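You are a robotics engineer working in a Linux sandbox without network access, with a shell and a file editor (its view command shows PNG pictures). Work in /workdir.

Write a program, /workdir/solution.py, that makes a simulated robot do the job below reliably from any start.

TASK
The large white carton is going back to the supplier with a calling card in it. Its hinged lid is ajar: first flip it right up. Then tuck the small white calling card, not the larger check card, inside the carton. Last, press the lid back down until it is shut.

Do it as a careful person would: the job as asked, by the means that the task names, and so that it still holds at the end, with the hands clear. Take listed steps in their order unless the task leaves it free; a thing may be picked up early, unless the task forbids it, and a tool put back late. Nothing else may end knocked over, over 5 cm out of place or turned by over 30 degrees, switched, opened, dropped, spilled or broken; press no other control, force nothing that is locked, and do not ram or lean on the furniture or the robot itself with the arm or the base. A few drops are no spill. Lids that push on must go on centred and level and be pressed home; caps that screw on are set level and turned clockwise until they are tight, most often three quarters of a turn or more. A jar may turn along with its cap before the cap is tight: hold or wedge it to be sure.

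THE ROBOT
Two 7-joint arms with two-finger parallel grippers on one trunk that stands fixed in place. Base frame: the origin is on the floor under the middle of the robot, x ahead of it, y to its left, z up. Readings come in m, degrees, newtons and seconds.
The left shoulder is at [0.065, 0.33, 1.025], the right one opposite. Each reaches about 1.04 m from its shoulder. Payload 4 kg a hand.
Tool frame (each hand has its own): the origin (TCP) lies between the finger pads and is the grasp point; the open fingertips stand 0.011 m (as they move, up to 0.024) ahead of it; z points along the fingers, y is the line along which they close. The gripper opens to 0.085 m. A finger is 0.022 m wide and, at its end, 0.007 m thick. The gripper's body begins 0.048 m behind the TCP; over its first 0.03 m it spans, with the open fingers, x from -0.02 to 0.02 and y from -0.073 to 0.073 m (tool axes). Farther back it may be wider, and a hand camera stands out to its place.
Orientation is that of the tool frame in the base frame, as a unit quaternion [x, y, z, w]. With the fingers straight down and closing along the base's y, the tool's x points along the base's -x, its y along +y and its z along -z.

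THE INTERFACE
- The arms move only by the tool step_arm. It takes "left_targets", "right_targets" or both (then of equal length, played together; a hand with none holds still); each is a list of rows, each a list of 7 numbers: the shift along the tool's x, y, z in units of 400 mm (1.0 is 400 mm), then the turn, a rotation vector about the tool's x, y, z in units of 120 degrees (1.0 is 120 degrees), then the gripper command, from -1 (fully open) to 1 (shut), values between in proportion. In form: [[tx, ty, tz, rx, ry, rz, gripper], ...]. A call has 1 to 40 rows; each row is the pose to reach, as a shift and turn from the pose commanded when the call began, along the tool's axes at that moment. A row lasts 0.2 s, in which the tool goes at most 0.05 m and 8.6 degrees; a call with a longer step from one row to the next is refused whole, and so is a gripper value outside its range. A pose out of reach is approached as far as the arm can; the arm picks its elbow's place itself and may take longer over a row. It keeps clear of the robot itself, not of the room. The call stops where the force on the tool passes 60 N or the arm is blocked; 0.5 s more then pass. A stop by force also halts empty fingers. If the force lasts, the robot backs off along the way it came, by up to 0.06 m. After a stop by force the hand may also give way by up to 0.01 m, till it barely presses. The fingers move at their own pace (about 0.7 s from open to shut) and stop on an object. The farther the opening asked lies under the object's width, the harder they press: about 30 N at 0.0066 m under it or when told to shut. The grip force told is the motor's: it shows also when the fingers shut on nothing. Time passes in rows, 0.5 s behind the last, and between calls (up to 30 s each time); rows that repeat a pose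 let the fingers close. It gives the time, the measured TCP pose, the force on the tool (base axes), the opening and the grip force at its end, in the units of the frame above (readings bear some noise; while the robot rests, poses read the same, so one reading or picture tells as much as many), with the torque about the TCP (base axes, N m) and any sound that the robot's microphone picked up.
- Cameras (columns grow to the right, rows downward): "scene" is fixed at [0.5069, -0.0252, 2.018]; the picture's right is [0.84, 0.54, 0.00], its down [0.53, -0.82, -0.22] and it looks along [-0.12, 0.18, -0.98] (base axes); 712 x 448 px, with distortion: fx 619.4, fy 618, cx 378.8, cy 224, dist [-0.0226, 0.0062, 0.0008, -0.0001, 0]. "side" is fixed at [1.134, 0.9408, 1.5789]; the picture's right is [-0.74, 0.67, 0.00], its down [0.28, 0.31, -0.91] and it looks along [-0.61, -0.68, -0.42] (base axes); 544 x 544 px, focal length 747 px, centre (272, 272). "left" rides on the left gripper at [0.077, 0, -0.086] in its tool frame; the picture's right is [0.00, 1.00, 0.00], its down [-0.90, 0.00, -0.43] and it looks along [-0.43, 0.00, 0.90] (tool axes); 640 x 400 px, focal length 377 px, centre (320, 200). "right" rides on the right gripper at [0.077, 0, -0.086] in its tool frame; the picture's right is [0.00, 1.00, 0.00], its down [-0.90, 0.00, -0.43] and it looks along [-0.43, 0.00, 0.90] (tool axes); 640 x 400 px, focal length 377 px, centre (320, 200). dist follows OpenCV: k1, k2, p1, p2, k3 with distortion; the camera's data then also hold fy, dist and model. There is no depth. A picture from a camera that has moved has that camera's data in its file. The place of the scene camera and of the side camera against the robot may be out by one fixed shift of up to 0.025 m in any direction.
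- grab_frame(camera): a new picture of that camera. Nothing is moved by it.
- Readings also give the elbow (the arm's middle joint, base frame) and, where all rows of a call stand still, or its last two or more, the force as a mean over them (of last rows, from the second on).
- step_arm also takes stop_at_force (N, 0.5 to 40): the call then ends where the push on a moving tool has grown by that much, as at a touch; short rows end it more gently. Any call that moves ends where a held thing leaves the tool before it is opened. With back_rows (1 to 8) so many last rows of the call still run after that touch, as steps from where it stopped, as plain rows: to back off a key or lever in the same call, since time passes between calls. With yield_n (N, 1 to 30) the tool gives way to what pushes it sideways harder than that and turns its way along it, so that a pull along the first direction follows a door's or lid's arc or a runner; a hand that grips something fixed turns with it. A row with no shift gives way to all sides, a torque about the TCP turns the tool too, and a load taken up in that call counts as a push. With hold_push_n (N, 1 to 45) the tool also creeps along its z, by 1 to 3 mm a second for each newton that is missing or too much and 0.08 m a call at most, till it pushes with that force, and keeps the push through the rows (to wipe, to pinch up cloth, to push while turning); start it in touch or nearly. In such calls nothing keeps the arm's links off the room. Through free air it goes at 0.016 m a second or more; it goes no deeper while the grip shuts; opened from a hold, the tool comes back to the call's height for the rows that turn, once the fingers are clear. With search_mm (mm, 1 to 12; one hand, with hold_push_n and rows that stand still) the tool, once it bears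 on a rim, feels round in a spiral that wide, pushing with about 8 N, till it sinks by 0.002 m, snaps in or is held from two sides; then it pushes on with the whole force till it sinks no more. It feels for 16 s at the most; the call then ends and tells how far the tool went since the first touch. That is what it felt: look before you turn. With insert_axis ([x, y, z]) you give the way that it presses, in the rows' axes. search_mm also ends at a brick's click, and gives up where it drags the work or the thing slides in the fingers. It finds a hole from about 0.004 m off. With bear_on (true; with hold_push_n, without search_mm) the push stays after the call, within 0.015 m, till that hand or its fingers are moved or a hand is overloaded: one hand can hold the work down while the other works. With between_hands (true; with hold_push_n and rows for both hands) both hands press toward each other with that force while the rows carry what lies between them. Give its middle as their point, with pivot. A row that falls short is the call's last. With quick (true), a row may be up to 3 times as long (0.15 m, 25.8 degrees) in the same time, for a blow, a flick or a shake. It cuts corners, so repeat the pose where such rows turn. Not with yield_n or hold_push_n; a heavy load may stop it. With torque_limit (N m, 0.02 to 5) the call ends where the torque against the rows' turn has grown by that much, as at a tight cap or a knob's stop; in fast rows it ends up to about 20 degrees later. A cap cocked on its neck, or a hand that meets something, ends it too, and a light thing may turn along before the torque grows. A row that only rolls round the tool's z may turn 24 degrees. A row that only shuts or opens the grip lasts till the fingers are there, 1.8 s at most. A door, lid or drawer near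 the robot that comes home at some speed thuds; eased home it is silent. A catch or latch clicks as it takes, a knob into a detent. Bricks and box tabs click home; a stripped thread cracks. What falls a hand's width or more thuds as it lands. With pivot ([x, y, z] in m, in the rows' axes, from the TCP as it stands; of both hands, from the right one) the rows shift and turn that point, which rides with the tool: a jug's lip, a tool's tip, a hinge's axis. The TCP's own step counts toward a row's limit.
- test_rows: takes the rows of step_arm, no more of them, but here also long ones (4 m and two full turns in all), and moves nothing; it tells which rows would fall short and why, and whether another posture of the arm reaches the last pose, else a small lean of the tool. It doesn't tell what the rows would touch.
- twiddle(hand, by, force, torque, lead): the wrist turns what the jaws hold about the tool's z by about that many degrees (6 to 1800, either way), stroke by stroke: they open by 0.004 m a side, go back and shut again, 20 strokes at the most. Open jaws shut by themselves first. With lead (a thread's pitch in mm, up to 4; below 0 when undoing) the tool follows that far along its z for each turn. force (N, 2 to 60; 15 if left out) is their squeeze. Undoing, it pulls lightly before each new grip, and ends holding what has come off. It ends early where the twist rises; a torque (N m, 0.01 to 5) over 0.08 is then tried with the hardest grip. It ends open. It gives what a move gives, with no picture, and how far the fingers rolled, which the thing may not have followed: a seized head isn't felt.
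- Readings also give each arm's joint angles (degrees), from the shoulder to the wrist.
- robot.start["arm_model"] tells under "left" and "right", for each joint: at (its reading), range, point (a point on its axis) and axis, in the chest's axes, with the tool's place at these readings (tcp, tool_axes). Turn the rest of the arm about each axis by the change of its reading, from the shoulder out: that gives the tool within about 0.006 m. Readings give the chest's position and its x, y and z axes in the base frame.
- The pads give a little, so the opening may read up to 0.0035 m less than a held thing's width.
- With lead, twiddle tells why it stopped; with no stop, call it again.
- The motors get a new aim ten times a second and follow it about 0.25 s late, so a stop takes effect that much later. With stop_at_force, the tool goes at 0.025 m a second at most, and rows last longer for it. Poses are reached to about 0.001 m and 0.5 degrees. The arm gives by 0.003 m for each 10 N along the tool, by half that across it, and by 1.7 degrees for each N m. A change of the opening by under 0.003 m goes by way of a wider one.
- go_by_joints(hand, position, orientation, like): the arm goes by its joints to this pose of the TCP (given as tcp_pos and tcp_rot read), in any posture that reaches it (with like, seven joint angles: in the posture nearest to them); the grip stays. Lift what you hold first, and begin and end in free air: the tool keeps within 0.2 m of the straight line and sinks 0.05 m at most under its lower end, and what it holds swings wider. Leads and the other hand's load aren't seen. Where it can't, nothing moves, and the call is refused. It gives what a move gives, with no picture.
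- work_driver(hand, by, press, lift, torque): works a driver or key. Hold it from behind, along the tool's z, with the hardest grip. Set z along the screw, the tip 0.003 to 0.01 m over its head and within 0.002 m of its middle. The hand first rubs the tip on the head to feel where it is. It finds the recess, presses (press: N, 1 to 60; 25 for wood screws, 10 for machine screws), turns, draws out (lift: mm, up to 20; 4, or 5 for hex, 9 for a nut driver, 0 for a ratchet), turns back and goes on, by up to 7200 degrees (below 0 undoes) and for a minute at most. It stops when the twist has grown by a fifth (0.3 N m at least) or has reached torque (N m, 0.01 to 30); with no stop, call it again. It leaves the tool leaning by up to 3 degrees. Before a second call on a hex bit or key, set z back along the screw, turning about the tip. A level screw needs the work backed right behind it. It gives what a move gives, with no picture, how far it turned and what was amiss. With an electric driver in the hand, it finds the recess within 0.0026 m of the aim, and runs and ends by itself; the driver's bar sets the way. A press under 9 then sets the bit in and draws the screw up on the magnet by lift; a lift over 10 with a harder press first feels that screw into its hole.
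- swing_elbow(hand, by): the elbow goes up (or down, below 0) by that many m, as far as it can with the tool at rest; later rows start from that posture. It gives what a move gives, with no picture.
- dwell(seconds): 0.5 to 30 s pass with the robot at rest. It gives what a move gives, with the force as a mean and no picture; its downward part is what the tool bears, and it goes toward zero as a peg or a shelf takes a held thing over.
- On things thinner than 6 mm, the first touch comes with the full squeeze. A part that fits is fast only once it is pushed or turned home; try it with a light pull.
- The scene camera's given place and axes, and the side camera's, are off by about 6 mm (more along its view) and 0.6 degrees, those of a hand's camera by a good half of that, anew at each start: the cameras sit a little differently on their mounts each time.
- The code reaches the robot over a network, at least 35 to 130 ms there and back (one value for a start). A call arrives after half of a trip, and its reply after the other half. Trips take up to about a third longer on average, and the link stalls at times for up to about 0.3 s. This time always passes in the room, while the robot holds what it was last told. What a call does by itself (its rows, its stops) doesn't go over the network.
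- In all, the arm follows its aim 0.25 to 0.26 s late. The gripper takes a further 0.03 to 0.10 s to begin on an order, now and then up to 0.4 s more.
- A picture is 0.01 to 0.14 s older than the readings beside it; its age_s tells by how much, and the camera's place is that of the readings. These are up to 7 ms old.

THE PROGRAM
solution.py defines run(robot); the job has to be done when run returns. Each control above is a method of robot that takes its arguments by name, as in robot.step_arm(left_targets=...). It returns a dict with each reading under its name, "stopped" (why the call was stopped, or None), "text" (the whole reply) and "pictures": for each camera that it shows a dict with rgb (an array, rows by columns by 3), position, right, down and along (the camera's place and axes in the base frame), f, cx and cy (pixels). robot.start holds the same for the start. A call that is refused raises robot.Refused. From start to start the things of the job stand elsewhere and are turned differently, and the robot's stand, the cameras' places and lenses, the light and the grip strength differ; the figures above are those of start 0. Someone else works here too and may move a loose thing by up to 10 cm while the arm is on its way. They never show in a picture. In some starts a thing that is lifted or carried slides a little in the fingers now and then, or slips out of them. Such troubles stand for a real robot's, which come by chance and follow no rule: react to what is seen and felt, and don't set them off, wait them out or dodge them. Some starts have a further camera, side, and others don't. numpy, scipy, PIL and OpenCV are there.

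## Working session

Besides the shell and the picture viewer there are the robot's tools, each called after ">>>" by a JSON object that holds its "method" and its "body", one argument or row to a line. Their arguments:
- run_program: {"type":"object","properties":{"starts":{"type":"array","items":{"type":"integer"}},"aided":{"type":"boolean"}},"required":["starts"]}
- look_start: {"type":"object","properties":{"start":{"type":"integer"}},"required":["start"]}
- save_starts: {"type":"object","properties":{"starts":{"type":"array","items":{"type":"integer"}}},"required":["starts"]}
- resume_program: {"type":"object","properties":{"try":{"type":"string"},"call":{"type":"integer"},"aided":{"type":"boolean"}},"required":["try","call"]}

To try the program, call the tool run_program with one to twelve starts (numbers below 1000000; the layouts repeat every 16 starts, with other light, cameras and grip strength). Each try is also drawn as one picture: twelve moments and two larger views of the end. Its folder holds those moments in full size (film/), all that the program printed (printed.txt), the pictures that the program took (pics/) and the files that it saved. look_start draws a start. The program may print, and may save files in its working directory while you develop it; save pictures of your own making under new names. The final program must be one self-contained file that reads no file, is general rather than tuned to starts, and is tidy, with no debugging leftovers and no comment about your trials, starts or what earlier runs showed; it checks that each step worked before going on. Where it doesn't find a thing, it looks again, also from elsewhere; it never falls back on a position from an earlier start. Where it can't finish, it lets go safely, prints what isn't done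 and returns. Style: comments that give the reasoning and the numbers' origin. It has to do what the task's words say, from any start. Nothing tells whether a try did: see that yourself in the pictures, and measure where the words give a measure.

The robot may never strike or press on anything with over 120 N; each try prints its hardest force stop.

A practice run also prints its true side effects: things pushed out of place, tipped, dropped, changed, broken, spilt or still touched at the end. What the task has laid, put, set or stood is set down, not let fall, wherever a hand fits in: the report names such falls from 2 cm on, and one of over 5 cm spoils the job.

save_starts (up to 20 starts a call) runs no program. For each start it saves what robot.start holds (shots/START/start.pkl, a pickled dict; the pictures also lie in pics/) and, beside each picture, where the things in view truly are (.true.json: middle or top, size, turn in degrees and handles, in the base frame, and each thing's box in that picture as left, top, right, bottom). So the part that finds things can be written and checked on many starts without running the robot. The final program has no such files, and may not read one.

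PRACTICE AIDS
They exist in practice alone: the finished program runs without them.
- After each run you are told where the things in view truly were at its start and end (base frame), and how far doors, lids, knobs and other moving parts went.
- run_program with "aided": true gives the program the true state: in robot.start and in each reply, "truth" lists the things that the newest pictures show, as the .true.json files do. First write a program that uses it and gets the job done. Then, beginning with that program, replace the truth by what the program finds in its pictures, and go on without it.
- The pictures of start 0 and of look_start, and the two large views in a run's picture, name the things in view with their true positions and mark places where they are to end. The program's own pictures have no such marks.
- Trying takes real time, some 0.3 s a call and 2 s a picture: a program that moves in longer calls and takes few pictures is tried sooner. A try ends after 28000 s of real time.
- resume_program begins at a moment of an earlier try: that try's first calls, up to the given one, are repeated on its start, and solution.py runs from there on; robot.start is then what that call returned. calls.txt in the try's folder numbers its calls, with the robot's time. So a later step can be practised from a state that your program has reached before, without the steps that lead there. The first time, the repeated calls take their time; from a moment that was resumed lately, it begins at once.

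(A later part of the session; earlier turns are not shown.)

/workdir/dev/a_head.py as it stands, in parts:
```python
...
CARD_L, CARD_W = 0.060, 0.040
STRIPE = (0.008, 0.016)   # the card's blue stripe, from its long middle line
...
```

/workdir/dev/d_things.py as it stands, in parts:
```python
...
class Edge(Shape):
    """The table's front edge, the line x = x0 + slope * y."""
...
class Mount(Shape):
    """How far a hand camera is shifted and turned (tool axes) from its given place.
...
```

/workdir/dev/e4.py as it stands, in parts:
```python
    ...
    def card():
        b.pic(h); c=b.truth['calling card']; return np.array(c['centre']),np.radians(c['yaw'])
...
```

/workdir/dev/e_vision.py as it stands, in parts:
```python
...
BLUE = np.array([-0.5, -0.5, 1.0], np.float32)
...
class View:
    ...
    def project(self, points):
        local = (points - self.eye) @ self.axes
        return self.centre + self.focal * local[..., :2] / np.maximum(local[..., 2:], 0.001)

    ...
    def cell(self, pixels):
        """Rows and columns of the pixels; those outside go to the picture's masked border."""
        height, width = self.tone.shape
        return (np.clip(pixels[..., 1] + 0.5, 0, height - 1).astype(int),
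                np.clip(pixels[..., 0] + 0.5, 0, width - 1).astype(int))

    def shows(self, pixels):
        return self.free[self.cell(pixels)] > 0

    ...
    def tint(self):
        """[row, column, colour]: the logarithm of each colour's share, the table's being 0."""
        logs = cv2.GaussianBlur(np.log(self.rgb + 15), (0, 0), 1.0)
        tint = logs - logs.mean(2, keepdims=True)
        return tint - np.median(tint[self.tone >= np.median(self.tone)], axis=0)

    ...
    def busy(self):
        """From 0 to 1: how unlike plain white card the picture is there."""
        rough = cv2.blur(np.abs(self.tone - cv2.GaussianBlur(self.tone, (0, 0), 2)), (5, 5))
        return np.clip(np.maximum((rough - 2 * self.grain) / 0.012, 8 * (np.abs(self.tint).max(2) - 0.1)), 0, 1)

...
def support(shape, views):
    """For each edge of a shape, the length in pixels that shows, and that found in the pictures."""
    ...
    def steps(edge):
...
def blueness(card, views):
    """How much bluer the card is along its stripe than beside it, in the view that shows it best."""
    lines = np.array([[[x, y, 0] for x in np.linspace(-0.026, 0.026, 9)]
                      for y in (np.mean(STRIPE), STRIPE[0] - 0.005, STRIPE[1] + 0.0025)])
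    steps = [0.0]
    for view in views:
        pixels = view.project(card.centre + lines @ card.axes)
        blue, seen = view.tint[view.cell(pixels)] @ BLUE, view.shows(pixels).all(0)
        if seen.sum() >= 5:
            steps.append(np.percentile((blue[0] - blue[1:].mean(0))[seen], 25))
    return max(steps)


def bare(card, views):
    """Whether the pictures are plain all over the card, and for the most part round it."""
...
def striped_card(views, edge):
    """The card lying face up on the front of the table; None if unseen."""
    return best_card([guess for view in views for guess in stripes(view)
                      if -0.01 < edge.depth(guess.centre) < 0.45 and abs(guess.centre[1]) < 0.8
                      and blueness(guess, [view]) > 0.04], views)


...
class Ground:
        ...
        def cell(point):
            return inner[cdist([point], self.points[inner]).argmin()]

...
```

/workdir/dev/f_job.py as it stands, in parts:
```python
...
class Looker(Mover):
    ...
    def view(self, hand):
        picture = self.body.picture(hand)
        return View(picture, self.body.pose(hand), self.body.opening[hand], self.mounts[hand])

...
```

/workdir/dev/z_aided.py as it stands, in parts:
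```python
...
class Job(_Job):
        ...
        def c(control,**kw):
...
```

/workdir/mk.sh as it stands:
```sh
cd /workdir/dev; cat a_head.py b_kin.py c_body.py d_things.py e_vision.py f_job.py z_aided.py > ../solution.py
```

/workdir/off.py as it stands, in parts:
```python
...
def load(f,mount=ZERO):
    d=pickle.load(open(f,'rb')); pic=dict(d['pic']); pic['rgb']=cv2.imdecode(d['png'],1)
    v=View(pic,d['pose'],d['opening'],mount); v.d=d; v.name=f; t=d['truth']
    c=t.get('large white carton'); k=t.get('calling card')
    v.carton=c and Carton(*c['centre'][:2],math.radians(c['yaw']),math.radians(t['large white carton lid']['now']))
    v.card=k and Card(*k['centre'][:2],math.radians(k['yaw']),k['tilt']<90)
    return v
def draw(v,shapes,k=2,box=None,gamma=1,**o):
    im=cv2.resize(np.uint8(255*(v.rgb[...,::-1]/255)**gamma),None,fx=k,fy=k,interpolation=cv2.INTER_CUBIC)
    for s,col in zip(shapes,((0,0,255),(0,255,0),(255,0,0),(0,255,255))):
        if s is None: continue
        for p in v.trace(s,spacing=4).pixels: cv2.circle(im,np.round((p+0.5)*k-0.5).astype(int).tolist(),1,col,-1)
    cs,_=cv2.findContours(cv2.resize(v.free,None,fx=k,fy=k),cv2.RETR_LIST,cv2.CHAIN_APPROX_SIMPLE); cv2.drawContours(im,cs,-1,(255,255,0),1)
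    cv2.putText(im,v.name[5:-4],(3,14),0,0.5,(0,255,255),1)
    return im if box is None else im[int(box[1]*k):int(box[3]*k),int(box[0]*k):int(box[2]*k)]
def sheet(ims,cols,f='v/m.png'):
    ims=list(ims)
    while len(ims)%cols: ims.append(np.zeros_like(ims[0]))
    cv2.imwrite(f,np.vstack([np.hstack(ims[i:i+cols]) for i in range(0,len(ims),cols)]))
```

```bash
cd /workdir; sed -n 361,700p dev/f_job.py; cat t23.py
```

```text
        return [(arc[0][0] + 0.06 * unit(UP - axes[:, 2]), axes), *arc]

    def press_lid(self):
        body = self.body
        plans = [Plan(hand, self.press_path(lean, roll), cost, (lean, roll))
                 for hand in HANDS for lean, cost in self.leans(hand, self.carton.foot, (0, 15, 30))
                 for roll in np.radians(np.arange(0, 360, 45))]
        plan = self.begin(plans, "the lid's top", lid=False)
        hand = plan.hand
        body.grip(hand, 0.0)
        self.see_carton(self.view(hand))
        path = self.press_path(*plan.way)
        self.expect_lid(0.0)
        with body.way_out(hand, 0.08 * UP):
            body.move(hand, path[1:2], step=0.02)
            if not (body.move(hand, path[2:], step=0.005, stop_at_force=5)
                    or body.feel(hand, -0.016 * UP, 5)):
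                raise Hitch("the fingertips met no lid")
            # 6 N seats the tuck flap and is far from crushing the carton.
            body.stand(hand, 4, hold_push_n=6)
            proud = body.pose(hand)[0][2] - path[-1][0][2] + 0.083 * math.sin(math.radians(4))
            if proud > 0.005:
                raise Hitch("the lid does not go down")
            body.shift(hand, 0.02 * UP, step=0.01)
            body.move(hand, path[:1])
        self.need_carton()

    def shut_lid(self):
        self.need_carton()
        if self.lid > math.radians(45):
            self.turn_lid(opening=False)
        if self.lid <= math.radians(45):
            self.press_lid()
        if self.lid > SHUT:
            raise Hitch("the lid is not shut")

    # ---- sliding the card

    def spot(self, y, skew):
        """Where the card is to lie, overhanging, for a pinch at y; and the way of its long sides."""
        yaw = self.edge.yaw + skew
        return self.edge.at(y) + heading(yaw) * self.CARD_INSIDE / math.cos(skew), yaw

    def lies_at(self, spot, yaw):
        off = self.card.centre - spot
        return (abs(half_wrap(yaw - self.card.yaw)) < math.radians(7)
                and abs(off @ heading(yaw + math.pi / 2)) < 0.015 and abs(off @ self.edge.inward) < 0.0028)

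    def next_stroke(self, spot, yaw):
        """The places that the card is to pass in the next stroke, and its yaw at the last."""
        start, change = self.card.centre, half_wrap(yaw - self.card.yaw)
        # Only a card that was seen lined up and near is pushed out over the edge.
        if abs(change) < math.radians(18) and np.linalg.norm(start - spot) < 0.055:
            stops, last = [start, spot], True
        else:
            whole = self.ground.routes(start, self.carton)(spot + self.STAGE * heading(yaw))[1]
            # Out of a tight place it goes in short strokes, which a leaning hand can follow.
            tight = self.ground.toll(start[None], self.carton)[0] > 2.5 and self.edge.depth(start) > 0.03
            stops = shortened(whole, 0.06 if tight else 0.2)
            last = np.allclose(stops[-1], whole[-1])
        # The card turns with the fingertips only while it slides, by 0.6 degrees a millimetre at most.
        length, needed = run_lengths(stops)[-1], abs(math.degrees(change)) / 600
        if needed > length + 0.004 and last:
            detours = np.array([stops[-1] + (needed - length) / 2 * heading(yaw + a) for a in (0, 0.8, -0.8, 1.5, -1.5)])
            detour = detours[self.ground.toll(detours, self.carton).argmin()]
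            stops = stops[:-1] + [detour, stops[-1]]
        elif needed > length + 0.004:
            change *= length / needed
        return stops[1:], yaw - half_wrap(yaw - self.card.yaw) + change, change

    def slide_path(self, stops, yaw, change, lean, roll):
        """Poses for the shut fingertips: over the card, on it, along the stops, lifted off."""
        change += half_wrap(yaw - change - self.card.yaw)
        stops = [self.card.centre, *stops]
        lengths, axes = run_lengths(stops), turn(lean) @ tool_axes(-UP, heading(roll))
        # The fingertips bear on the half that will stay on the table.
        poses = [by_tip(p + 0.012 * heading(yaw - change + t) + tip_rise(lean), turn(t * UP) @ axes)
                 for p, t in zip(stops, change * lengths / max(lengths[-1], 1e-6))]
        first, last = ((p + 0.06 * unit(UP - r[:, 2]), r) for p, r in (poses[0], poses[-1]))
        return [first, *poses, last]

    def crowding(self, poses):
        """What speaks against a path of the shut hand among the carton and the clutter; inf if too much."""
        balls = riding(poses, SHUT_HAND)
        low = balls[balls[:, 2] - balls[:, 3] < TABLE_Z + CLUTTER_HEIGHT - 0.01]
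        gap, clutter = self.carton.gap(balls), (self.ground.beside(low) - low[:, 3]).min()
        return 700 * max(0.015 - gap, 0) + 400 * max(0.005 - clutter, 0) if gap > 0.002 else math.inf

    def slide_plans(self, stroke):
        plans = []
        for hand in HANDS:
            leans = self.leans(hand, self.card.centre, (0, 12, 25))
            leans += [(math.radians(angle) * heading(a), angle / 3)
                      for angle in (25, 40) for a in np.radians(np.arange(0, 360, 45))]
            for (lean, cost), roll in itertools.product(leans, np.radians(np.arange(0, 360, 30))):
                poses = self.slide_path(*stroke, lean, roll)
                plans.append(Plan(hand, poses, cost + self.crowding(poses), (*stroke, lean, roll)))
        return plans

    def slide(self, hand, path):
        body, away = self.body, unit(path[0][0] - path[1][0])
        with body.way_out(hand, 0.06 * away):
            over = (path[1][0] + 0.008 * UP, path[1][1])
            touched = (body.move(hand, [over], step=0.005, stop_at_force=4)
                       or body.feel(hand, -0.016 * UP, 3))
            if not touched or body.pose(hand)[0][2] > path[1][0][2] + 0.005:
                raise Hitch("the fingertips did not come down at the table's level")
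            body.stand(hand, 3, hold_push_n=10)
            level = (body.pose(hand)[0] - path[1][0]) * UP
            # At 10 N and 15 mm a second the card goes with the fingertips; faster, it lags.
            body.move(hand, [(p + level, r) for p, r in path[2:-1]], step=0.003, degrees=2.5, hold_push_n=10)
            body.shift(hand, 0.012 * UP, step=0.004)
            body.move(hand, path[-1:])

    def slide_card(self, spot, yaw):
        """Slide the card, stroke by stroke, until it is seen to lie at the spot."""
        for _ in range(12):
            plan = self.begin(self.slide_plans(self.next_stroke(spot, yaw)), "the card")
            hand, before = plan.hand, self.card
            self.body.grip(hand, 0.0)
            self.see_card(hand, unit(plan.poses[0][0] - plan.poses[1][0]), before)
            moved = np.linalg.norm(self.card.centre - before.centre)
            if moved > 0.03:
                raise Hitch("the card has been moved")
            if (moved < 0.01 and abs(half_wrap(self.card.yaw - before.yaw)) < 0.2
                    and not self.lies_at(spot, yaw)):
                path = self.slide_path(*plan.way)
                self.slide(hand, path)
                self.see_card(hand, unit(path[-1][0] - path[-2][0]),
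                              Card(*plan.way[0][-1][:2], plan.way[1], self.card.face_up))
            if self.lies_at(spot, yaw):
                return
        raise Hitch("the card does not come to lie over the edge")

    # ---- carrying the card

    def pinch_path(self, y, skew, side):
        """Poses of the level hand at the table's edge: outside, ready, near, touching, lifted, clear."""
        ahead = heading(self.edge.yaw + skew)
        axes = tool_axes(ahead, side * np.cross(UP, ahead))
        # A little high, so that the lower finger lifts the card and the upper one never levers it.
        touch = by_tip(self.edge.at(y) + 0.0015 * UP, axes, TIP + 0.011 * abs(math.tan(skew)))[0]
        return [(touch + shift, axes) for shift in (
            -0.05 * ahead + 0.07 * UP, -0.045 * ahead, -0.008 * ahead, 0 * UP,
            -0.002 * ahead + 0.025 * UP, 0.06 * ahead + 0.07 * UP)]

    def tuck_path(self, along, across, roll):
        """Poses for the hanging card: over the carton, at its mouth, standing on its floor."""
        carton = self.carton
        axes = turn(across * carton.ex) @ turn(along * carton.ey) @ tool_axes(-UP, heading(carton.yaw + roll))
        # The foot goes between two cups, set off against the lean to keep the hand in the mouth's middle.
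        foot = carton.at(-math.copysign(CUP_PITCH / 2, along), 0.06 * math.sin(across),
                         CARTON_FLOOR + CARD_W / 2 * abs(axes[2, 0]))
        low = foot - 0.045 * axes[:, 2]
        return [by_tip(p, axes, self.CARD_AHEAD) for p in (np.r_[low[:2], TABLE_Z + CARTON_H + 0.03], low, foot)]

    def tuck_plans(self, hand):
        plans = []
        for along, across, roll in itertools.product((-13, -8, 8, 13), (0, -12, 12), (-90, -70, -110, 90, 70, 110)):
            way = np.radians([along, across, roll])
            cost = abs(along) / 5 + abs(across) / 6 + abs(abs(roll) - 90) / 6
            plans.append(Plan(hand, self.tuck_path(*way), cost, way))
        return plans

    def fetch_path(self, pinch, tuck, height):
        """The whole way from the table's edge into the carton, passing so high over its mouth."""
        pinch, tuck = self.pinch_path(*pinch), self.tuck_path(*tuck)
        (p0, r0), (p1, r1) = pinch[-1], tuck[0]
        # The fingers are turned down first and rolled afterwards, which keeps the hand high.
        down = turn(0.6 * Rotation.align_vectors([r1[:, 2]], [r0[:, 2]])[0].as_rotvec()) @ r0
        half = p0 + 0.3 * (p1 - p0)
        half[0], half[2] = max(half[0], self.edge.x0 + 0.05), p1[2] + height - 0.02
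        return pinch + [(half, down @ turn(0.4 * Rotation.from_matrix(down.T @ r1).as_rotvec())),
                        (p1 + height * UP, r1)] + tuck

    def fetch_plans(self):
        """Choose the hand, the place on the edge and the whole way from there into the carton."""
        route, laden = self.ground.routes(self.card.centre, self.carton), np.vstack([SHUT_HAND, HELD_CARD])
        pinches, plans = [], []
        for y, skew in itertools.product(np.arange(-0.6, 0.61, 0.04), np.radians([0, -10, 10, -20, 20])):
            spot, yaw = self.spot(y, skew)
            if cdist([spot[:2]], self.carton.balls[:, :2]).min() > 0.09:
                cost = 12 * abs(skew) + 25 * route(spot + self.STAGE * heading(yaw))[0] + 10 * abs(y - self.carton.foot[1])
                for side in (1, -1):
                    poses = self.pinch_path(y, skew, side)
                    if self.carton.gap(riding(poses, laden)) > 0.025:
                        pinches.append((poses, cost, (y, skew, side)))
        for hand in HANDS:
            tucks = self.rank(self.tuck_plans(hand), 8)
            for pinch, tuck in itertools.product(self.rank([Plan(hand, *pinch) for pinch in pinches], 8), tucks):
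                for height in (0.02, 0.05, 0.08):
                    poses = self.fetch_path(pinch.way, tuck.way, height)
                    if self.carton.gap(riding(poses[:-3], laden)) > 0.025:
                        cost = pinch.cost + tuck.cost + 30 * height
                        plans.append(Plan(hand, poses, cost, (pinch.way, tuck.way, height)))
                        break
        plans = self.rank(plans, 60)
        if not plans:
            raise Hitch("there is no way to carry the card from the edge to the carton")
        return plans

    def pinch_card(self, plan):
        body, hand, path = self.body, plan.hand, plan.poses
        body.grip(hand, 0.022)
        view = self.view(hand)
        if borne_out(fit(self.card, [view], [0.003, 0.003, 0.05], (5, 3, 2)), [view])[0] < 0.65:
            self.card = None
            raise Hitch("the card no longer lies at the edge")
        ahead = path[0][1][:, 2]
        with body.way_out(hand, -0.045 * ahead, 0.07 * UP):
            body.move(hand, path[1:2], step=0.02)
            body.move(hand, path[2:3], step=0.01)
            # The lower finger finds the table's edge, and is drawn off it to shut freely.
            if not body.feel(hand, 0.02 * ahead, 2.5):
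                raise Hitch("the lower finger met no table edge")
            body.shift(hand, -0.0018 * ahead + (path[3][0] - body.pose(hand)[0]) * UP)
        body.holding, self.card, self.card_lifted = hand, None, True
        body.grip(hand, 0.0)

    def carry_card(self, plan):
        """Bring the pinched card over the carton, looking on the way whether it is in the fingers."""
        body, hand, views = self.body, plan.hand, []
        try:
            with body.way_out(hand, 0.05 * UP):
                # Both pictures look down, where nothing in the background can pass for the card.
                for stage in (slice(4, 7), slice(7, 8)):
                    body.move(hand, self.fetch_path(*plan.way)[stage], step=0.018, degrees=6)
                    views.append(self.view(hand))
                    self.see_carton(views[-1])
        finally:
            self.card_place = np.r_[by_tip(*body.pose(hand), -0.04)[0][:2], TABLE_Z]
        if not any(holds_card(view) for view in views):
            body.holding, self.card_place = None, self.spot(*plan.way[0][:2])[0]
            raise Hitch("the fingers came up empty")

    def fetch_card(self):
        """Slide the card to the edge, pinch it and carry it over the carton. Gives the way in."""
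        plans = self.fetch_plans()
        chosen = plans[0].way[0][:2]
        self.slide_card(*self.spot(*chosen))
        # The pinch follows the card as it lies.
        along = heading(self.card.yaw)
        y = (self.card.centre - along * self.edge.depth(self.card.centre) / (along @ self.edge.inward))[1]
        skew = half_wrap(self.card.yaw - self.edge.yaw)
        plans = [plan for plan in plans if plan.way[0][:2] == chosen]
        for plan in plans:
            plan.way = ((y, skew, plan.way[0][2]), *plan.way[1:])
            plan.poses = self.fetch_path(*plan.way)
        plan = self.begin(plans, "the card's overhanging end")
        self.pinch_card(plan)
        self.carry_card(plan)
        return plan.way[1]

    def stand_card(self, path):
        """Lower the held card along a path and let it go. True if it was felt to stand."""
        body, hand, down = self.body, self.body.holding, path[-1][1][:, 2]
        with body.way_out(hand, -0.045 * down, 0.09 * UP):
            body.move(hand, path[:-1], step=0.012)
            # The card may jut out some millimetres less than it did at the pinch.
            stands = body.feel(hand, path[-1][0] - body.pose(hand)[0] + 0.008 * down, 2)
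            if (path[-1][0] - body.pose(hand)[0]) @ down > 0.02:
                raise Hitch("the card is caught before it is down")
            body.holding = None
            body.grip(hand, 0.008)
            body.move(hand, path[-2::-1], step=0.01)
        return stands

    def card_is_inside(self):
        """Whether the carton's floor shows edges that it did not have when the lid was first up."""
        new = self.look_inside() - 1.5 * cv2.dilate(self.empty, np.ones((5, 5)))
        # The card adds 200 cells or more; grain and glints on the cups add 40 at most.
        return (new > 0.012).sum() > 100

    def regain_card(self):
        """Search for a card that has been moved or has slipped. False if it is in the carton."""
        if self.locate_card(far=False):
            return True
        if self.felt_in or self.card_lifted and self.card_is_inside():
            return False
        if self.locate_card(far=True):
            return True
        raise Hitch("the card is not to be seen")

    def tuck_card(self):
        self.open_lid()
        if self.body.holding:
            plan = self.begin(self.tuck_plans(self.body.holding), "into the carton")
            self.bar(plan)
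            self.see_carton(self.view(plan.hand))
            way = plan.way
        else:
            if not self.card and not self.regain_card():
                return
            self.felt_in = False
            way = self.fetch_card()
        self.felt_in = self.stand_card(self.tuck_path(*way))
        if not self.card_is_inside():
            raise Hitch("the card is not to be seen in the carton")

    # ---- the whole

    def attempt(self, step, what, tries):
        for _ in range(tries):
            try:
                step()
                return True
            except Hitch as hitch:
                print(f"While trying to {what}: {hitch}.")
        return False

    def put_card_down(self):
        """Stand a card that is still in the fingers on the bare table, leaning so that it falls inward."""
        places = np.array([self.edge.at(y) + 0.08 * self.edge.inward for y in np.arange(-0.4, 0.41, 0.05)])
        tolls = self.ground.toll(places, self.carton) if self.carton else 0 * places[:, 0]
        axes = [tool_axes(0.4 * self.edge.inward - UP, heading(self.edge.yaw + a)) for a in (math.pi / 2, -math.pi / 2)]
        plans = [Plan(self.body.holding, [by_tip(place + z * UP, r, self.CARD_AHEAD) for z in (0.2, 0.03, 0)], 10 * toll)
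                 for place, toll in zip(places, tolls) for r in axes]
        self.stand_card(self.begin(plans, "a place to put the card down").poses)

    def withdraw(self):
        if self.body.holding:
            self.attempt(self.put_card_down, "put the card down", 1)
        for hand in HANDS:
            self.attempt(lambda: self.rest(hand), f"draw the {hand} hand clear", 2)


def run(robot):
    job = Job(robot)
    steps = [(job.survey, "find the table and the carton", 3), (job.open_lid, "flip the lid right up", 6),
             (job.tuck_card, "tuck the card in", 10), (job.shut_lid, "press the lid shut", 6)]
    while steps and job.attempt(*steps[0]):
        steps.pop(0)
    job.withdraw()
    print("Not done: " + "; ".join(what for _, what, _ in steps) + "." if steps
          else "Done: the card is in the carton and its lid is shut.")
from off import *
import multiprocessing as mp
def white(c,v):
    px=v.project(c.centre+np.array(list(itertools.product(np.linspace(-0.026,0.026,9),(-0.016,-0.008,0.0),[0])))@c.axes); s=v.shows(px)
    if s.sum()<8: return None
    return round(float(np.median(np.abs(v.tint[v.cell(px[s])]).max(1))),3), round(float(np.median(v.tone[v.cell(px[s])])-np.percentile(v.tone,75)),2)
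def one(f):
    d=pickle.load(open(f,'rb'))
    if 'calling card' not in d['truth'] or 'large white carton' not in d['truth']: return
    v=load(f,Mount(*d['mount'])); c=striped_card([v],Edge(*d['edge']) if d['edge'][0]>0.36 else Edge(0.42,0))
    if c: return f[5:],bool(np.linalg.norm(c.centre-v.card.centre)<0.03),white(c,v)
if __name__=='__main__':
    fs=[f for f in sorted(glob.glob('runs/02[3-6]*/v*.pkl')) if any(t in f for t in ('look_over','look_for','see_card'))]
    R=[r for r in mp.Pool(2).map(one,fs) if r and r[2]]; print(len(fs),len(R))
    T=np.array([r[2] for r in R if r[1]]); print('true',np.percentile(T,[0,1,50,99,100],axis=0).T)
    for r in R:
        if not r[1]: print(r)
```

```bash
cd /workdir; cat t22.py; cat off.py; ls runs/024_start71* | head -30; ls runs/025_start82* | head
```

```text
from off import *
ims=[]
for f in sys.argv[1:]:
    d=pickle.load(open(f,'rb')); v=load(f,Mount(*d['mount'])); c=striped_card([v],Edge(*d['edge']))
    if c: print(f,c.values,support(c,[v]),blueness(c,[v]),bare(c,[v]))
    ims+=[draw(v,[],1.3),draw(v,[c],1.3)]
sheet(ims,2)
import pickle,numpy as np,math,sys
import solution as S
from solution import *
np.set_printoptions(precision=3, suppress=True, linewidth=170)
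class Fake:
    def __init__(s,n): s.start=pickle.load(open(f'shots/{n}/start.pkl','rb'))
import glob,cv2,time
ZERO=Mount(0,0,0,0,0,0)
def load(f,mount=ZERO):
    d=pickle.load(open(f,'rb')); pic=dict(d['pic']); pic['rgb']=cv2.imdecode(d['png'],1)
    v=View(pic,d['pose'],d['opening'],mount); v.d=d; v.name=f; t=d['truth']
    c=t.get('large white carton'); k=t.get('calling card')
    v.carton=c and Carton(*c['centre'][:2],math.radians(c['yaw']),math.radians(t['large white carton lid']['now']))
    v.card=k and Card(*k['centre'][:2],math.radians(k['yaw']),k['tilt']<90)
    return v
def draw(v,shapes,k=2,box=None,gamma=1,**o):
    im=cv2.resize(np.uint8(255*(v.rgb[...,::-1]/255)**gamma),None,fx=k,fy=k,interpolation=cv2.INTER_CUBIC)
    for s,col in zip(shapes,((0,0,255),(0,255,0),(255,0,0),(0,255,255))):
        if s is None: continue
        for p in v.trace(s,spacing=4).pixels: cv2.circle(im,np.round((p+0.5)*k-0.5).astype(int).tolist(),1,col,-1)
    cs,_=cv2.findContours(cv2.resize(v.free,None,fx=k,fy=k),cv2.RETR_LIST,cv2.CHAIN_APPROX_SIMPLE); cv2.drawContours(im,cs,-1,(255,255,0),1)
    cv2.putText(im,v.name[5:-4],(3,14),0,0.5,(0,255,255),1)
    return im if box is None else im[int(box[1]*k):int(box[3]*k),int(box[0]*k):int(box[2]*k)]
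def sheet(ims,cols,f='v/m.png'):
    ims=list(ims)
    while len(ims)%cols: ims.append(np.zeros_like(ims[0]))
    cv2.imwrite(f,np.vstack([np.hstack(ims[i:i+cols]) for i in range(0,len(ims),cols)]))
calls.txt
film
film.png
log.txt
pics
printed.txt
solution.py
v001_look_over.pkl
v002_look_over.pkl
v003_look_over.pkl
v004_look_over.pkl
v005_turn_lid.pkl
v006_turn_lid.pkl
v007_turn_lid.pkl
v008_look_inside.pkl
v009_see_card.pkl
v010_see_card.pkl
v011_see_card.pkl
v012_see_card.pkl
v013_pinch_card.pkl
v014_carry_card.pkl
v015_carry_card.pkl
v016_carry_card.pkl
v017_look_inside.pkl
v018_turn_lid.pkl
v019_turn_lid.pkl
v020_turn_lid.pkl
v021_press_lid.pkl
v022_look_over.pkl
v023_look_over.pkl
calls.txt
film
film.png
log.txt
pics
printed.txt
solution.py
v001_look_over.pkl
v002_look_over.pkl
v003_look_over.pkl
```

```bash
cd /workdir; cat > t24.py <<'E'
from off import *
ims=[]
for f in sys.argv[1:]:
    d=pickle.load(open(f,'rb')); v=load(f,Mount(*d['mount'])); c=striped_card([v],Edge(*d['edge']) if d['edge'][0]>0.36 else Edge(0.42,0))
    print(f,d['edge'],v.card and v.card.values)
    if c: print(f,c.values,support(c,[v]),blueness(c,[v]),bare(c,[v]))
    ims+=[draw(v,[],1.3),draw(v,[c,v.card],1.3)]
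sheet(ims,2)
E
python t24.py runs/024_start71/v003*.pkl runs/025_start82/v002*.pkl
```

```text
runs/024_start71/v003_look_over.pkl [ 0.396 -0.001] [ 0.596 -0.194 -1.955]
runs/024_start71/v003_look_over.pkl [ 0.67  -0.53   4.702] (array([64.,  0., 64., 32., 64., 64.]), array([48.,  0., 64.,  4., 64., 64.])) 0.27790463 False
runs/025_start82/v002_look_over.pkl [ 0.453 -0.003] [ 0.471 -0.056  1.309]
runs/025_start82/v002_look_over.pkl [ 0.745 -0.022  1.608] (array([48., 28., 48., 28., 48., 48.]), array([48.,  4., 48., 28., 48., 48.])) 0.06672585 False
```

View /workdir/v/m.png

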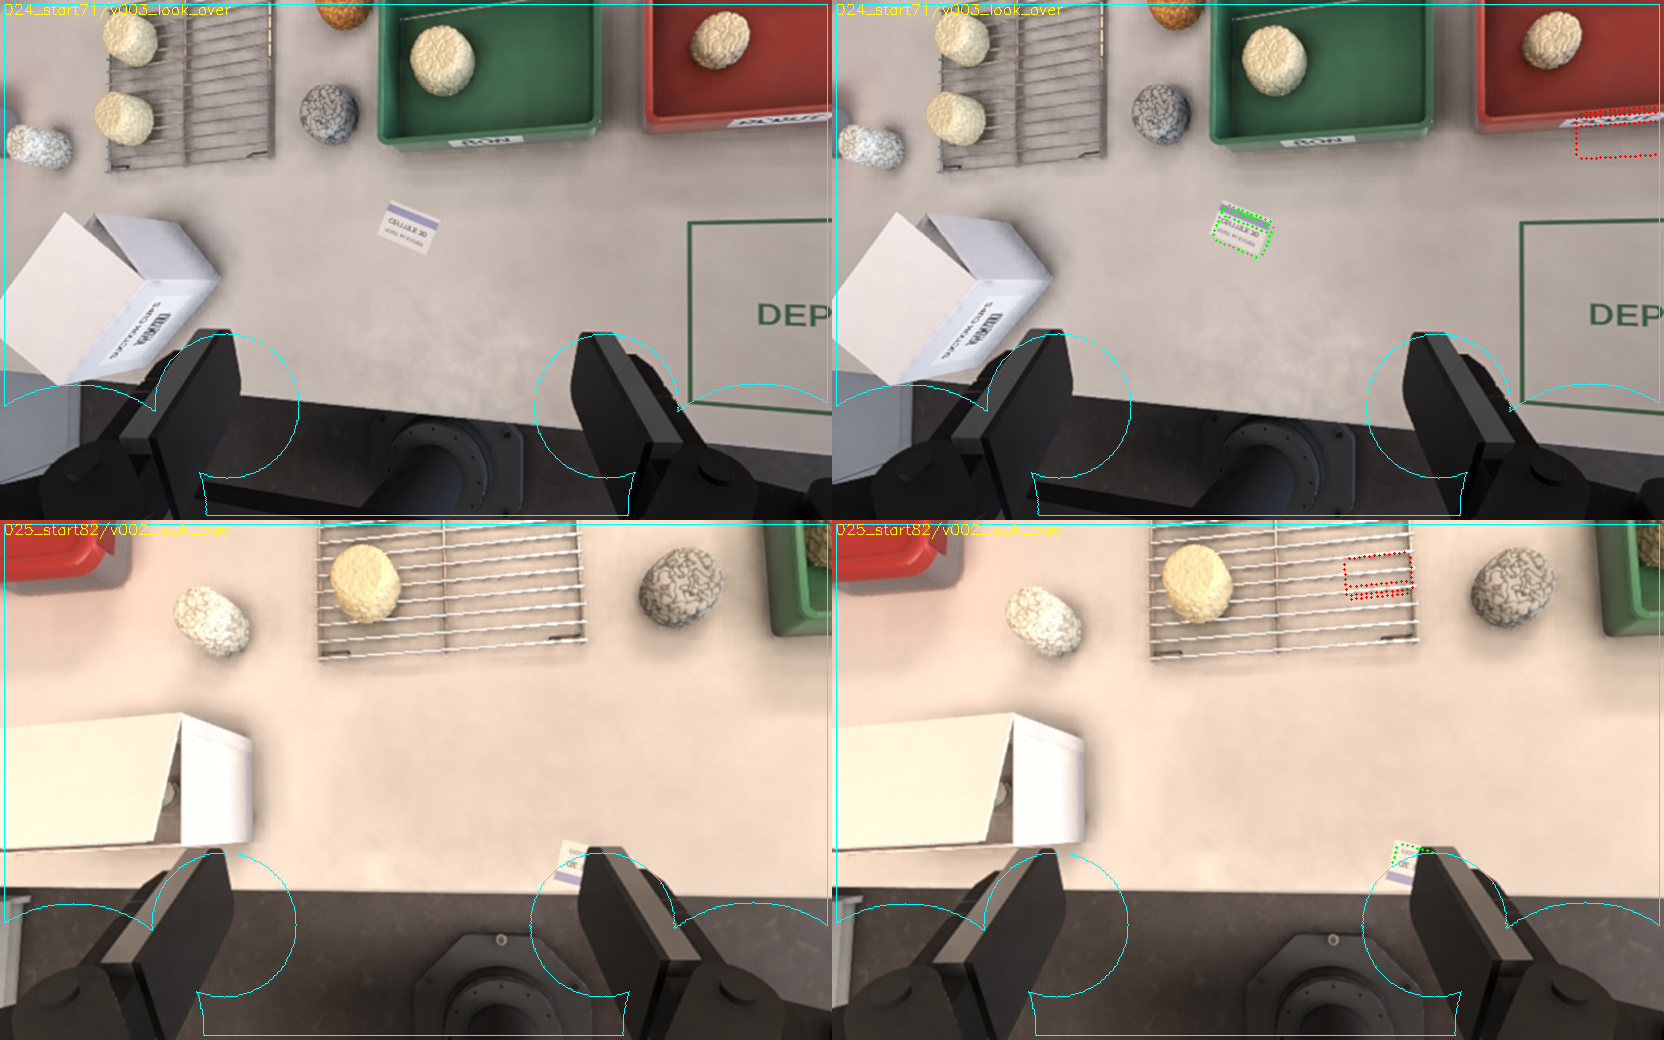

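```bash
cd /workdir; cat > t25.py <<'E'
from off import *
import multiprocessing as mp
def feats(c,v):
    ys=(np.mean(STRIPE), STRIPE[0]-0.005, STRIPE[1]+0.0025,-0.008,-0.016)
    lines=np.array([[[x,y,0] for x in np.linspace(-0.026,0.026,9)] for y in ys])
    px=v.project(c.centre+lines@c.axes); seen=v.shows(px[:3]).all(0)
    if seen.sum()<5: return None
    t=v.tint[v.cell(px)][:,seen]; b=t@BLUE; tone=v.tone[v.cell(px)][:,seen]
    grid = np.array(list(itertools.product(np.arange(-8, 9), np.arange(-6, 7), [0]))) * 0.005
    out = (np.abs(grid[:, :2]) - [CARD_L / 2, CARD_W / 2]).max(1)>0.007
    p=v.project(c.centre+grid[out]@c.axes); s=v.shows(p)
    return [np.percentile(b[0]-b[1:3].mean(0),25),np.percentile(b[0]-b[1:3].max(0),25),np.median(np.abs(t[1:]).max(2),axis=1).max(),
            np.median(np.abs(t[1:3]).max(2),axis=1).max(),np.median(tone[1:3].mean(0)-tone[0]),np.median(b[0]),(v.busy[v.cell(p[s])]<0.5).mean()]
def one(f):
    d=pickle.load(open(f,'rb'))
    if 'calling card' not in d['truth'] or 'large white carton' not in d['truth']: return
    v=load(f,Mount(*d['mount'])); c=striped_card([v],Edge(*d['edge']) if d['edge'][0]>0.36 else Edge(0.42,0))
    if c: return f[5:],bool(np.linalg.norm(c.centre-v.card.centre)<0.03),feats(c,v)
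if __name__=='__main__':
    fs=[f for f in sorted(glob.glob('runs/0[12][0-9]*/v*.pkl')) if any(t in f for t in ('look_over','look_for')) or ('see_card' in f and f[5:8]>='022')]
    print(len(fs),flush=True)
    fs=fs[-1700:]
    R=[r for r in mp.Pool(2).map(one,fs) if r and r[2]]; print(len(fs),len(R))
    pickle.dump(R,open('t25.pkl','wb'))
    T=np.array([r[2] for r in R if r[1]]); print('true\n',np.percentile(T,[0,1,5,50,95,99,100],axis=0).T)
    for r in R:
        if not r[1]: print(r[0],np.array(r[2]))
E
time python t25.py
```

```text
927
927 601
true
 [[0.065 0.095 0.119 0.202 0.22  0.229 0.239]
 [0.06  0.088 0.113 0.198 0.219 0.227 0.236]
 [0.003 0.008 0.009 0.018 0.047 0.058 0.072]
 [0.003 0.007 0.009 0.017 0.047 0.055 0.072]
 [0.034 0.161 0.187 0.246 0.265 0.277 0.318]
 [0.119 0.165 0.183 0.225 0.239 0.246 0.297]
 [0.286 0.553 0.729 1.    1.    1.    1.   ]]
022_start25/v037_see_card.pkl [0.083 0.074 0.025 0.025 0.271 0.137 0.25 ]
024_start71/v003_look_over.pkl [ 0.278  0.108  0.424  0.424 -0.243  0.092  0.45 ]
025_start82/v002_look_over.pkl [ 0.067  0.065  0.01   0.007 -0.159  0.065  0.232]
025_start92/v001_look_over.pkl [ 0.074  0.035  0.207  0.207 -0.738  0.072  0.036]
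026_start109/v022_look_over.pkl [ 0.064  0.011  0.227  0.21  -0.423  0.063  0.   ]
real	1m9.090s
user	2m6.334s
sys	0m7.698s
```

```bash
cd /workdir; python - <<'E'
import pickle
R=pickle.load(open('t25.pkl','rb'))
for r in sorted([r for r in R if r[1]],key=lambda r:r[2][4])[:4]: print(r[0],[round(float(x),3) for x in r[2]])
E
python t24.py runs/022_start25/v037*.pkl
```

```text
024_start48/v024_look_for_card.pkl [0.07, 0.06, 0.031, 0.031, 0.034, 0.119, 0.375]
023_start50/v003_look_over.pkl [0.168, 0.166, 0.017, 0.017, 0.11, 0.185, 0.81]
025_start92/v019_look_for_card.pkl [0.128, 0.123, 0.045, 0.045, 0.112, 0.192, 0.554]
024_start75/v003_look_over.pkl [0.133, 0.131, 0.048, 0.048, 0.139, 0.197, 1.0]
runs/022_start25/v037_see_card.pkl [0.401 0.001] [0.504 0.18  2.443]
runs/022_start25/v037_see_card.pkl [ 0.4   -0.085  1.577] (array([88., 64., 92., 60., 92., 92.]), array([76., 60., 68., 28., 92., 68.])) 0.083274245 False
```

View /workdir/v/m.png

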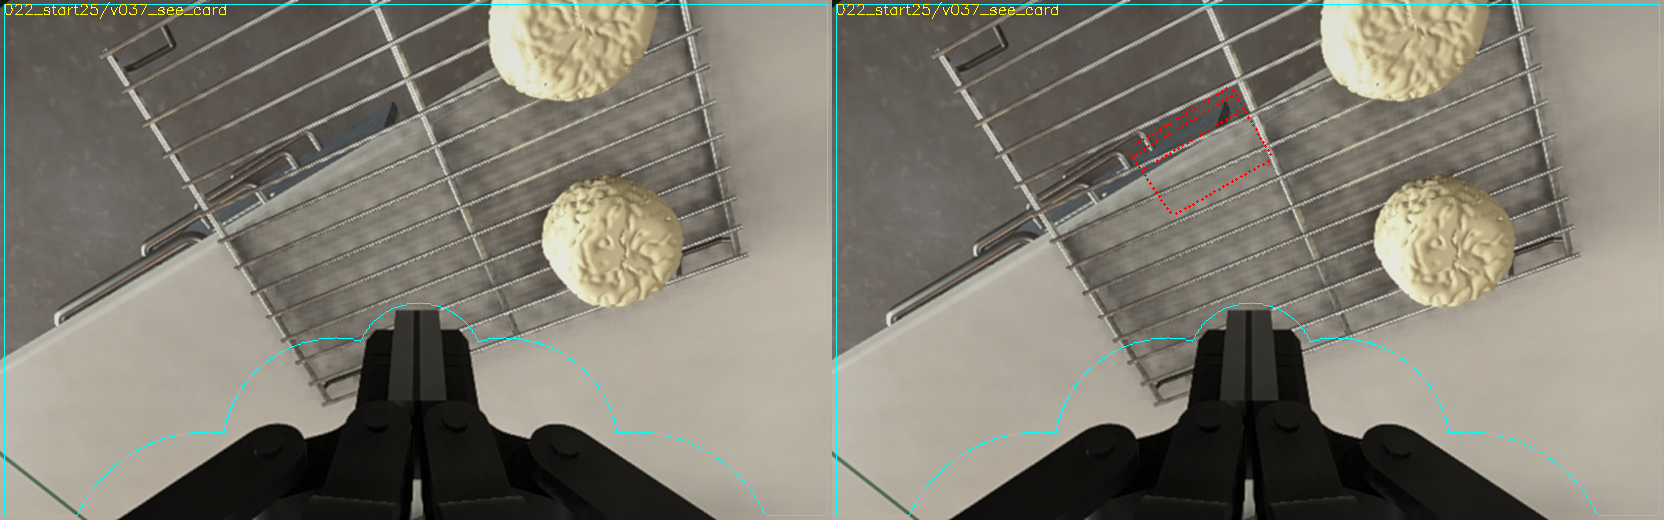

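```bash
cd /workdir; python - <<'E'
p='dev/e_vision.py'; s=open(p).read()
old='''        blue, seen = view.tint[view.cell(pixels)] @ BLUE, view.shows(pixels).all(0)
        if seen.sum() >= 5:
            steps.append(np.percentile((blue[0] - blue[1:].mean(0))[seen], 25))
'''
new='''        cells, seen = view.cell(pixels), view.shows(pixels).all(0)
        blue, tone = view.tint[cells] @ BLUE, view.tone[cells]
        # A glint, or a white label on a red tray, is bluer too; but only the stripe is darker.
        step = (blue[0] - blue[1:].mean(0)) * (tone[0] < tone[1:].mean(0))
        if seen.sum() >= 5:
            steps.append(np.percentile(step[seen], 25))
'''
assert old in s; open(p,'w').write(s.replace(old,new))
E
sh mk.sh; time python t25.py; awk 'length>100' dev/[a-f]_*.py | wc -l; awk 'length>110' dev/[a-f]_*.py | wc -l
```

```text
927
927 596
true
 [[0.065 0.098 0.12  0.202 0.22  0.229 0.239]
 [0.063 0.088 0.114 0.198 0.219 0.227 0.236]
 [0.003 0.008 0.009 0.017 0.047 0.058 0.072]
 [0.003 0.007 0.009 0.017 0.047 0.055 0.072]
 [0.11  0.163 0.188 0.246 0.265 0.277 0.318]
 [0.131 0.167 0.183 0.225 0.239 0.246 0.297]
 [0.286 0.56  0.729 1.    1.    1.    1.   ]]
022_start25/v037_see_card.pkl [0.083 0.074 0.025 0.025 0.271 0.137 0.25 ]
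76
21
real	1m6.716s
user	2m2.826s
sys	0m7.225s
```

```bash
cd /workdir; cp -r dev dev_bak5; cd dev; awk 'length>100 {print FILENAME":"FNR":"length": "$0}' [a-f]_*.py; cat a_head.py b_kin.py c_body.py d_things.py e_vision.py f_job.py > /tmp/final.py; python - <<'E'
import ast,re,collections
s=open('/tmp/final.py').read(); t=ast.parse(s)
names=collections.Counter(re.findall(r'[A-Za-z_]\w*',re.sub(r'#.*','',s)))
defs=set()
for n in ast.walk(t):
    if isinstance(n,(ast.FunctionDef,ast.ClassDef)): defs.add(n.name)
    if isinstance(n,ast.Name) and isinstance(n.ctx,ast.Store): defs.add(n.id)
    if isinstance(n,ast.Attribute) and isinstance(n.ctx,ast.Store): defs.add(n.attr)
    if isinstance(n,ast.alias): defs.add(n.asname or n.name)
    if isinstance(n,ast.arg): defs.add(n.arg)
print([d for d in defs if names[d]<2])
# locals stored but never loaded
for f in ast.walk(t):
    if isinstance(f,ast.FunctionDef):
        st={n.id for n in ast.walk(f) if isinstance(n,ast.Name) and isinstance(n.ctx,ast.Store)}|{a.arg for a in f.args.args}
        ld={n.id for n in ast.walk(f) if isinstance(n,ast.Name) and isinstance(n.ctx,ast.Load)}
        u=st-ld-{'_','self'}
        if u: print(f.name,u)
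at={n.attr for n in ast.walk(t) if isinstance(n,ast.Attribute) and isinstance(n.ctx,ast.Store)}-{n.attr for n in ast.walk(t) if isinstance(n,ast.Attribute) and isinstance(n.ctx,ast.Load)}
print(at)
E
```

```text
a_head.py:54:109:     [[0.0098, 0.0427, 0.0098], [0.0098, 0.0495, 0.0098]], [[0.011, 0.0495, 0.007], [0.011, 0.0495, -0.0259]],
a_head.py:55:109:     [[0.011, 0.0442, 0.007], [0.011, 0.0442, -0.0259]], [[0.011, 0.0442, -0.0259], [0.011, 0.0495, -0.0259]],
a_head.py:56:113:     [[0.007, 0.0427, 0.0113], [-0.0066, 0.0427, 0.0113]], [[-0.0106, 0.0427, 0.007], [-0.0106, 0.0427, -0.024]]])
a_head.py:59:112:     [0, side * y, z, 0.019] for side in (1, -1) for y, z in ((0.017, -0.015), (0.033, -0.04), (0.047, -0.065))])
b_kin.py:28:102:     FINGERS = np.array([[0, y, z, r] for y in (-0.04, 0.04) for z, r in ((0, 0.025), (-0.06, 0.035))])
d_things.py:89:106:         ring = [(x, y) for x in xs for y in ys[[0, -1]]] + [(x, y) for x in xs[[0, -1]] for y in ys[1:-1]]
d_things.py:90:110:         return np.array([[*self.at(x, y, z), 0.004] for x, y in ring for z in (0.015, 0.045, 0.08, CARTON_H)])
d_things.py:131:110:         return self.centre + box_corners(CARD_L / 4, CARD_W / 5, 0)[:0 if self.face_up else 4] @ self.axes, UP
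e_vision.py:48:104:                 cv2.circle(self.free, self.project(centre).astype(int).tolist(), int(radius) + 4, 0, -1)
e_vision.py:63:105:         rays = np.column_stack([(pixels - self.centre) / self.focal, np.ones(len(pixels))]) @ self.axes.T
e_vision.py:83:112:             sharp, soft = (across * np.exp(-(across / s) ** 2 / 2 - (along / 4.5) ** 2 / 2) for s in (1.0, 3.0))
e_vision.py:103:112:         return np.clip(np.maximum((rough - 2 * self.grain) / 0.012, 8 * (np.abs(self.tint).max(2) - 0.1)), 0, 1)
e_vision.py:115:113:         return np.round(np.arctan2(tangents[:, 1], tangents[:, 0]) * self.WAYS / math.pi).astype(int) % self.WAYS
e_vision.py:123:111:         share = ((np.arange(len(edge)) - (np.cumsum(counts) - counts)[edge] + 1) / (counts[edge] + 1))[:, None]
e_vision.py:130:110:         return Trace(*(a[seen] for a in (edge, share, points, pixels, tangents, tangents[:, ::-1] * [-1, 1])))
e_vision.py:149:101:         peak = (mid > strength[:, :-2]) & (mid >= strength[:, 2:]) & (np.abs(offsets[1:-1]) <= reach)
e_vision.py:153:108:         offset = offsets[best] + 0.25 * np.clip((after - before) / (2 * top - before - after + 1e-9), -1, 1)
e_vision.py:154:103:         return trace.pixels + offset[:, None] * trace.normals, clarity[rows, best] * (merit.max(1) > 0)
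e_vision.py:186:119:             scores[k][np.ix_(i, j)] = evidence(guess, views, slack, 4 + 2 * slack, places - middle).reshape(len(i), -1)
e_vision.py:193:101:     """Move a shape until its edges lie on the pictures'; leeway is how far each value may be out."""
e_vision.py:197:104:         matches = [(view, trace, *view.snap(trace, reach)) for view, trace in traces if len(trace.edge)]
e_vision.py:202:116:                 pixels = view.project(edges[trace.edge, 0] * (1 - trace.share) + edges[trace.edge, 1] * trace.share)
e_vision.py:224:104:     """How the camera sits, from the open finger pads in its pictures; None if they are not made out."""
e_vision.py:241:112:                          - view.tone[view.cell(view.project(points - d * edge.inward))] for d in (0.005, 0.025))
e_vision.py:245:110:     guesses = [Edge(x, slope) for x in np.arange(0.3, 0.62, 0.005) for slope in np.arange(-0.12, 0.121, 0.02)]
e_vision.py:246:113:     edge = fit(max(guesses, key=lambda guess: np.clip(steps(guess) - 0.2, -0.2, 0.2).sum()), views, [0.01, 0.03])
e_vision.py:279:111:     guesses = [shape.moved([*shape.values[:2], shape.yaw + math.radians(t), *shape.values[3:]]) for t in turns]
e_vision.py:286:103:     """The length of a carton's edges that the pictures have, less three times that which they lack."""
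e_vision.py:308:101:         peaks = sorted(np.flatnonzero(scores == maximum_filter(scores, 5)), key=lambda i: -scores[i])
e_vision.py:310:106:         return better(fit(guess, views, leeway), [fit(guesses[i], views, leeway) for i in peaks[:3]], 150)
e_vision.py:337:101:     """How much bluer the card is along its stripe than beside it, in the view that shows it best."""
e_vision.py:372:105:         sides, share = ((found > 0.5 * shown) & (found >= 12))[:4].sum(), found.sum() / (shown.sum() + 1)
e_vision.py:393:106:                      middle[1] + np.arange(-reach, reach, 0.004), np.radians(np.arange(0, 180, 9)), 4, 40)
e_vision.py:401:105:     for y, slant in itertools.product(np.arange(-0.0016, 0.0017, 0.0002), np.arange(-0.06, 0.061, 0.01)):
e_vision.py:435:110:         taken = (votes > 0.75 * seen) & (edge.depth(self.points) > 0.04) & (carton.beside(self.points) > 0.02)
e_vision.py:456:101:         """A function that gives for any goal the cost and the corners of the best way from start."""
e_vision.py:459:116:         moves = [i * self.SHAPE[1] + j for i, j in itertools.product(range(-2, 3), repeat=2) if math.gcd(i, j) == 1]
e_vision.py:461:105:         lengths = np.linalg.norm(self.points[a] - self.points[b], axis=1) * (1 + (toll[a] + toll[b]) / 2)
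f_job.py:45:105:             if plan.cost == math.inf or len(good) == keep and good[-1].merit > self.EASY + 3 - plan.cost:
f_job.py:112:112:         plans = [plan for plan in plans if not self.carton or self.carton.gap(riding(plan.poses, front)) > 0.01]
f_job.py:116:103:         """One of each hand's two pictures of the table's front: from its outer side, or the middle."""
f_job.py:119:101:             eye, target = [self.edge.x0 + 0.06, 0.04 * side, 1.38], [self.edge.x0 + 0.16, 0.1 * side]
f_job.py:161:119:         eyes = [(target + 0.33 * (math.cos(rise) * heading(carton.yaw + math.radians(way - 90)) + math.sin(rise) * UP),
f_job.py:170:104:         lids = [self.lid] + [lid for lid in (AJAR, RIGHT_UP, math.pi / 2) if abs(lid - self.lid) > 0.25]
f_job.py:174:104:             for carton, sure in filter(None, (find_carton(views[-4:], self.edge, lid) for lid in lids)):
f_job.py:211:110:         eyes = [(self.carton.at(0, -0.01, height), 100 * abs(height - 0.33)) for height in (0.31, 0.33, 0.35)]
f_job.py:226:101:         """The card, either face up, in one picture; if a place is given, then near that. Or None."""
f_job.py:248:101:             places = [self.edge.at(y) + 0.12 * self.edge.inward for y in np.arange(-0.45, 0.5, 0.18)]
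f_job.py:249:110:             views = itertools.chain(self.sweep(), *(self.look_for_card(place, (90, -90)) for place in places))
f_job.py:251:110:             views = self.look_for_card(self.card_place, (90, -90, 180)) if self.card_place is not None else ()
f_job.py:262:104:                 card = best_card([expected, nearby(expected, [view], 0.018, range(-30, 31, 6))], [view])
f_job.py:319:101:         for end, skew, tilt, side in itertools.product((1, -1), (0, -18, 18), (30, 38, 45), (1, -1)):
f_job.py:400:101:         """Where the card is to lie, overhanging, for a pinch at y; and the way of its long sides."""
f_job.py:407:107:                 and abs(off @ heading(yaw + math.pi / 2)) < 0.015 and abs(off @ self.edge.inward) < 0.0028)
f_job.py:418:105:             tight = self.ground.toll(start[None], self.carton)[0] > 2.5 and self.edge.depth(start) > 0.03
f_job.py:421:103:         # The card turns with the fingertips only while it slides, by 0.6 degrees a millimetre at most.
f_job.py:424:121:             detours = np.array([stops[-1] + (needed - length) / 2 * heading(yaw + a) for a in (0, 0.8, -0.8, 1.5, -1.5)])
f_job.py:443:108:         """What speaks against a path of the shut hand among the carton and the clutter; inf if too much."""
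f_job.py:447:101:         return 700 * max(0.015 - gap, 0) + 400 * max(0.005 - clutter, 0) if gap > 0.002 else math.inf
f_job.py:471:109:             body.move(hand, [(p + level, r) for p, r in path[2:-1]], step=0.003, degrees=2.5, hold_push_n=10)
f_job.py:498:105:         """Poses of the level hand at the table's edge: outside, ready, near, touching, lifted, clear."""
f_job.py:510:110:         axes = turn(across * carton.ex) @ turn(along * carton.ey) @ tool_axes(-UP, heading(carton.yaw + roll))
f_job.py:511:106:         # The foot goes between two cups, set off against the lean to keep the hand in the mouth's middle.
f_job.py:515:113:         return [by_tip(p, axes, self.CARD_AHEAD) for p in (np.r_[low[:2], TABLE_Z + CARTON_H + 0.03], low, foot)]
f_job.py:519:116:         for along, across, roll in itertools.product((-13, -8, 8, 13), (0, -12, 12), (-90, -70, -110, 90, 70, 110)):
f_job.py:538:107:         route, laden = self.ground.routes(self.card.centre, self.carton), np.vstack([SHUT_HAND, HELD_CARD])
f_job.py:540:105:         for y, skew in itertools.product(np.arange(-0.6, 0.61, 0.04), np.radians([0, -10, 10, -20, 20])):
f_job.py:543:123:                 cost = 12 * abs(skew) + 25 * route(spot + self.STAGE * heading(yaw))[0] + 10 * abs(y - self.carton.foot[1])
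f_job.py:550:113:             for pinch, tuck in itertools.product(self.rank([Plan(hand, *pinch) for pinch in pinches], 8), tucks):
f_job.py:581:102:         """Bring the pinched card over the carton, looking on the way whether it is in the fingers."""
f_job.py:603:106:         y = (self.card.centre - along * self.edge.depth(self.card.centre) / (along @ self.edge.inward))[1]
f_job.py:672:107:         """Stand a card that is still in the fingers on the bare table, leaning so that it falls inward."""
f_job.py:673:107:         places = np.array([self.edge.at(y) + 0.08 * self.edge.inward for y in np.arange(-0.4, 0.41, 0.05)])
f_job.py:675:120:         axes = [tool_axes(0.4 * self.edge.inward - UP, heading(self.edge.yaw + a)) for a in (math.pi / 2, -math.pi / 2)]
f_job.py:676:121:         plans = [Plan(self.body.holding, [by_tip(place + z * UP, r, self.CARD_AHEAD) for z in (0.2, 0.03, 0)], 10 * toll)
f_job.py:689:106:     steps = [(job.survey, "find the table and the carton", 3), (job.open_lid, "flip the lid right up", 6),
[]
hidden {'eye'}
set()
```

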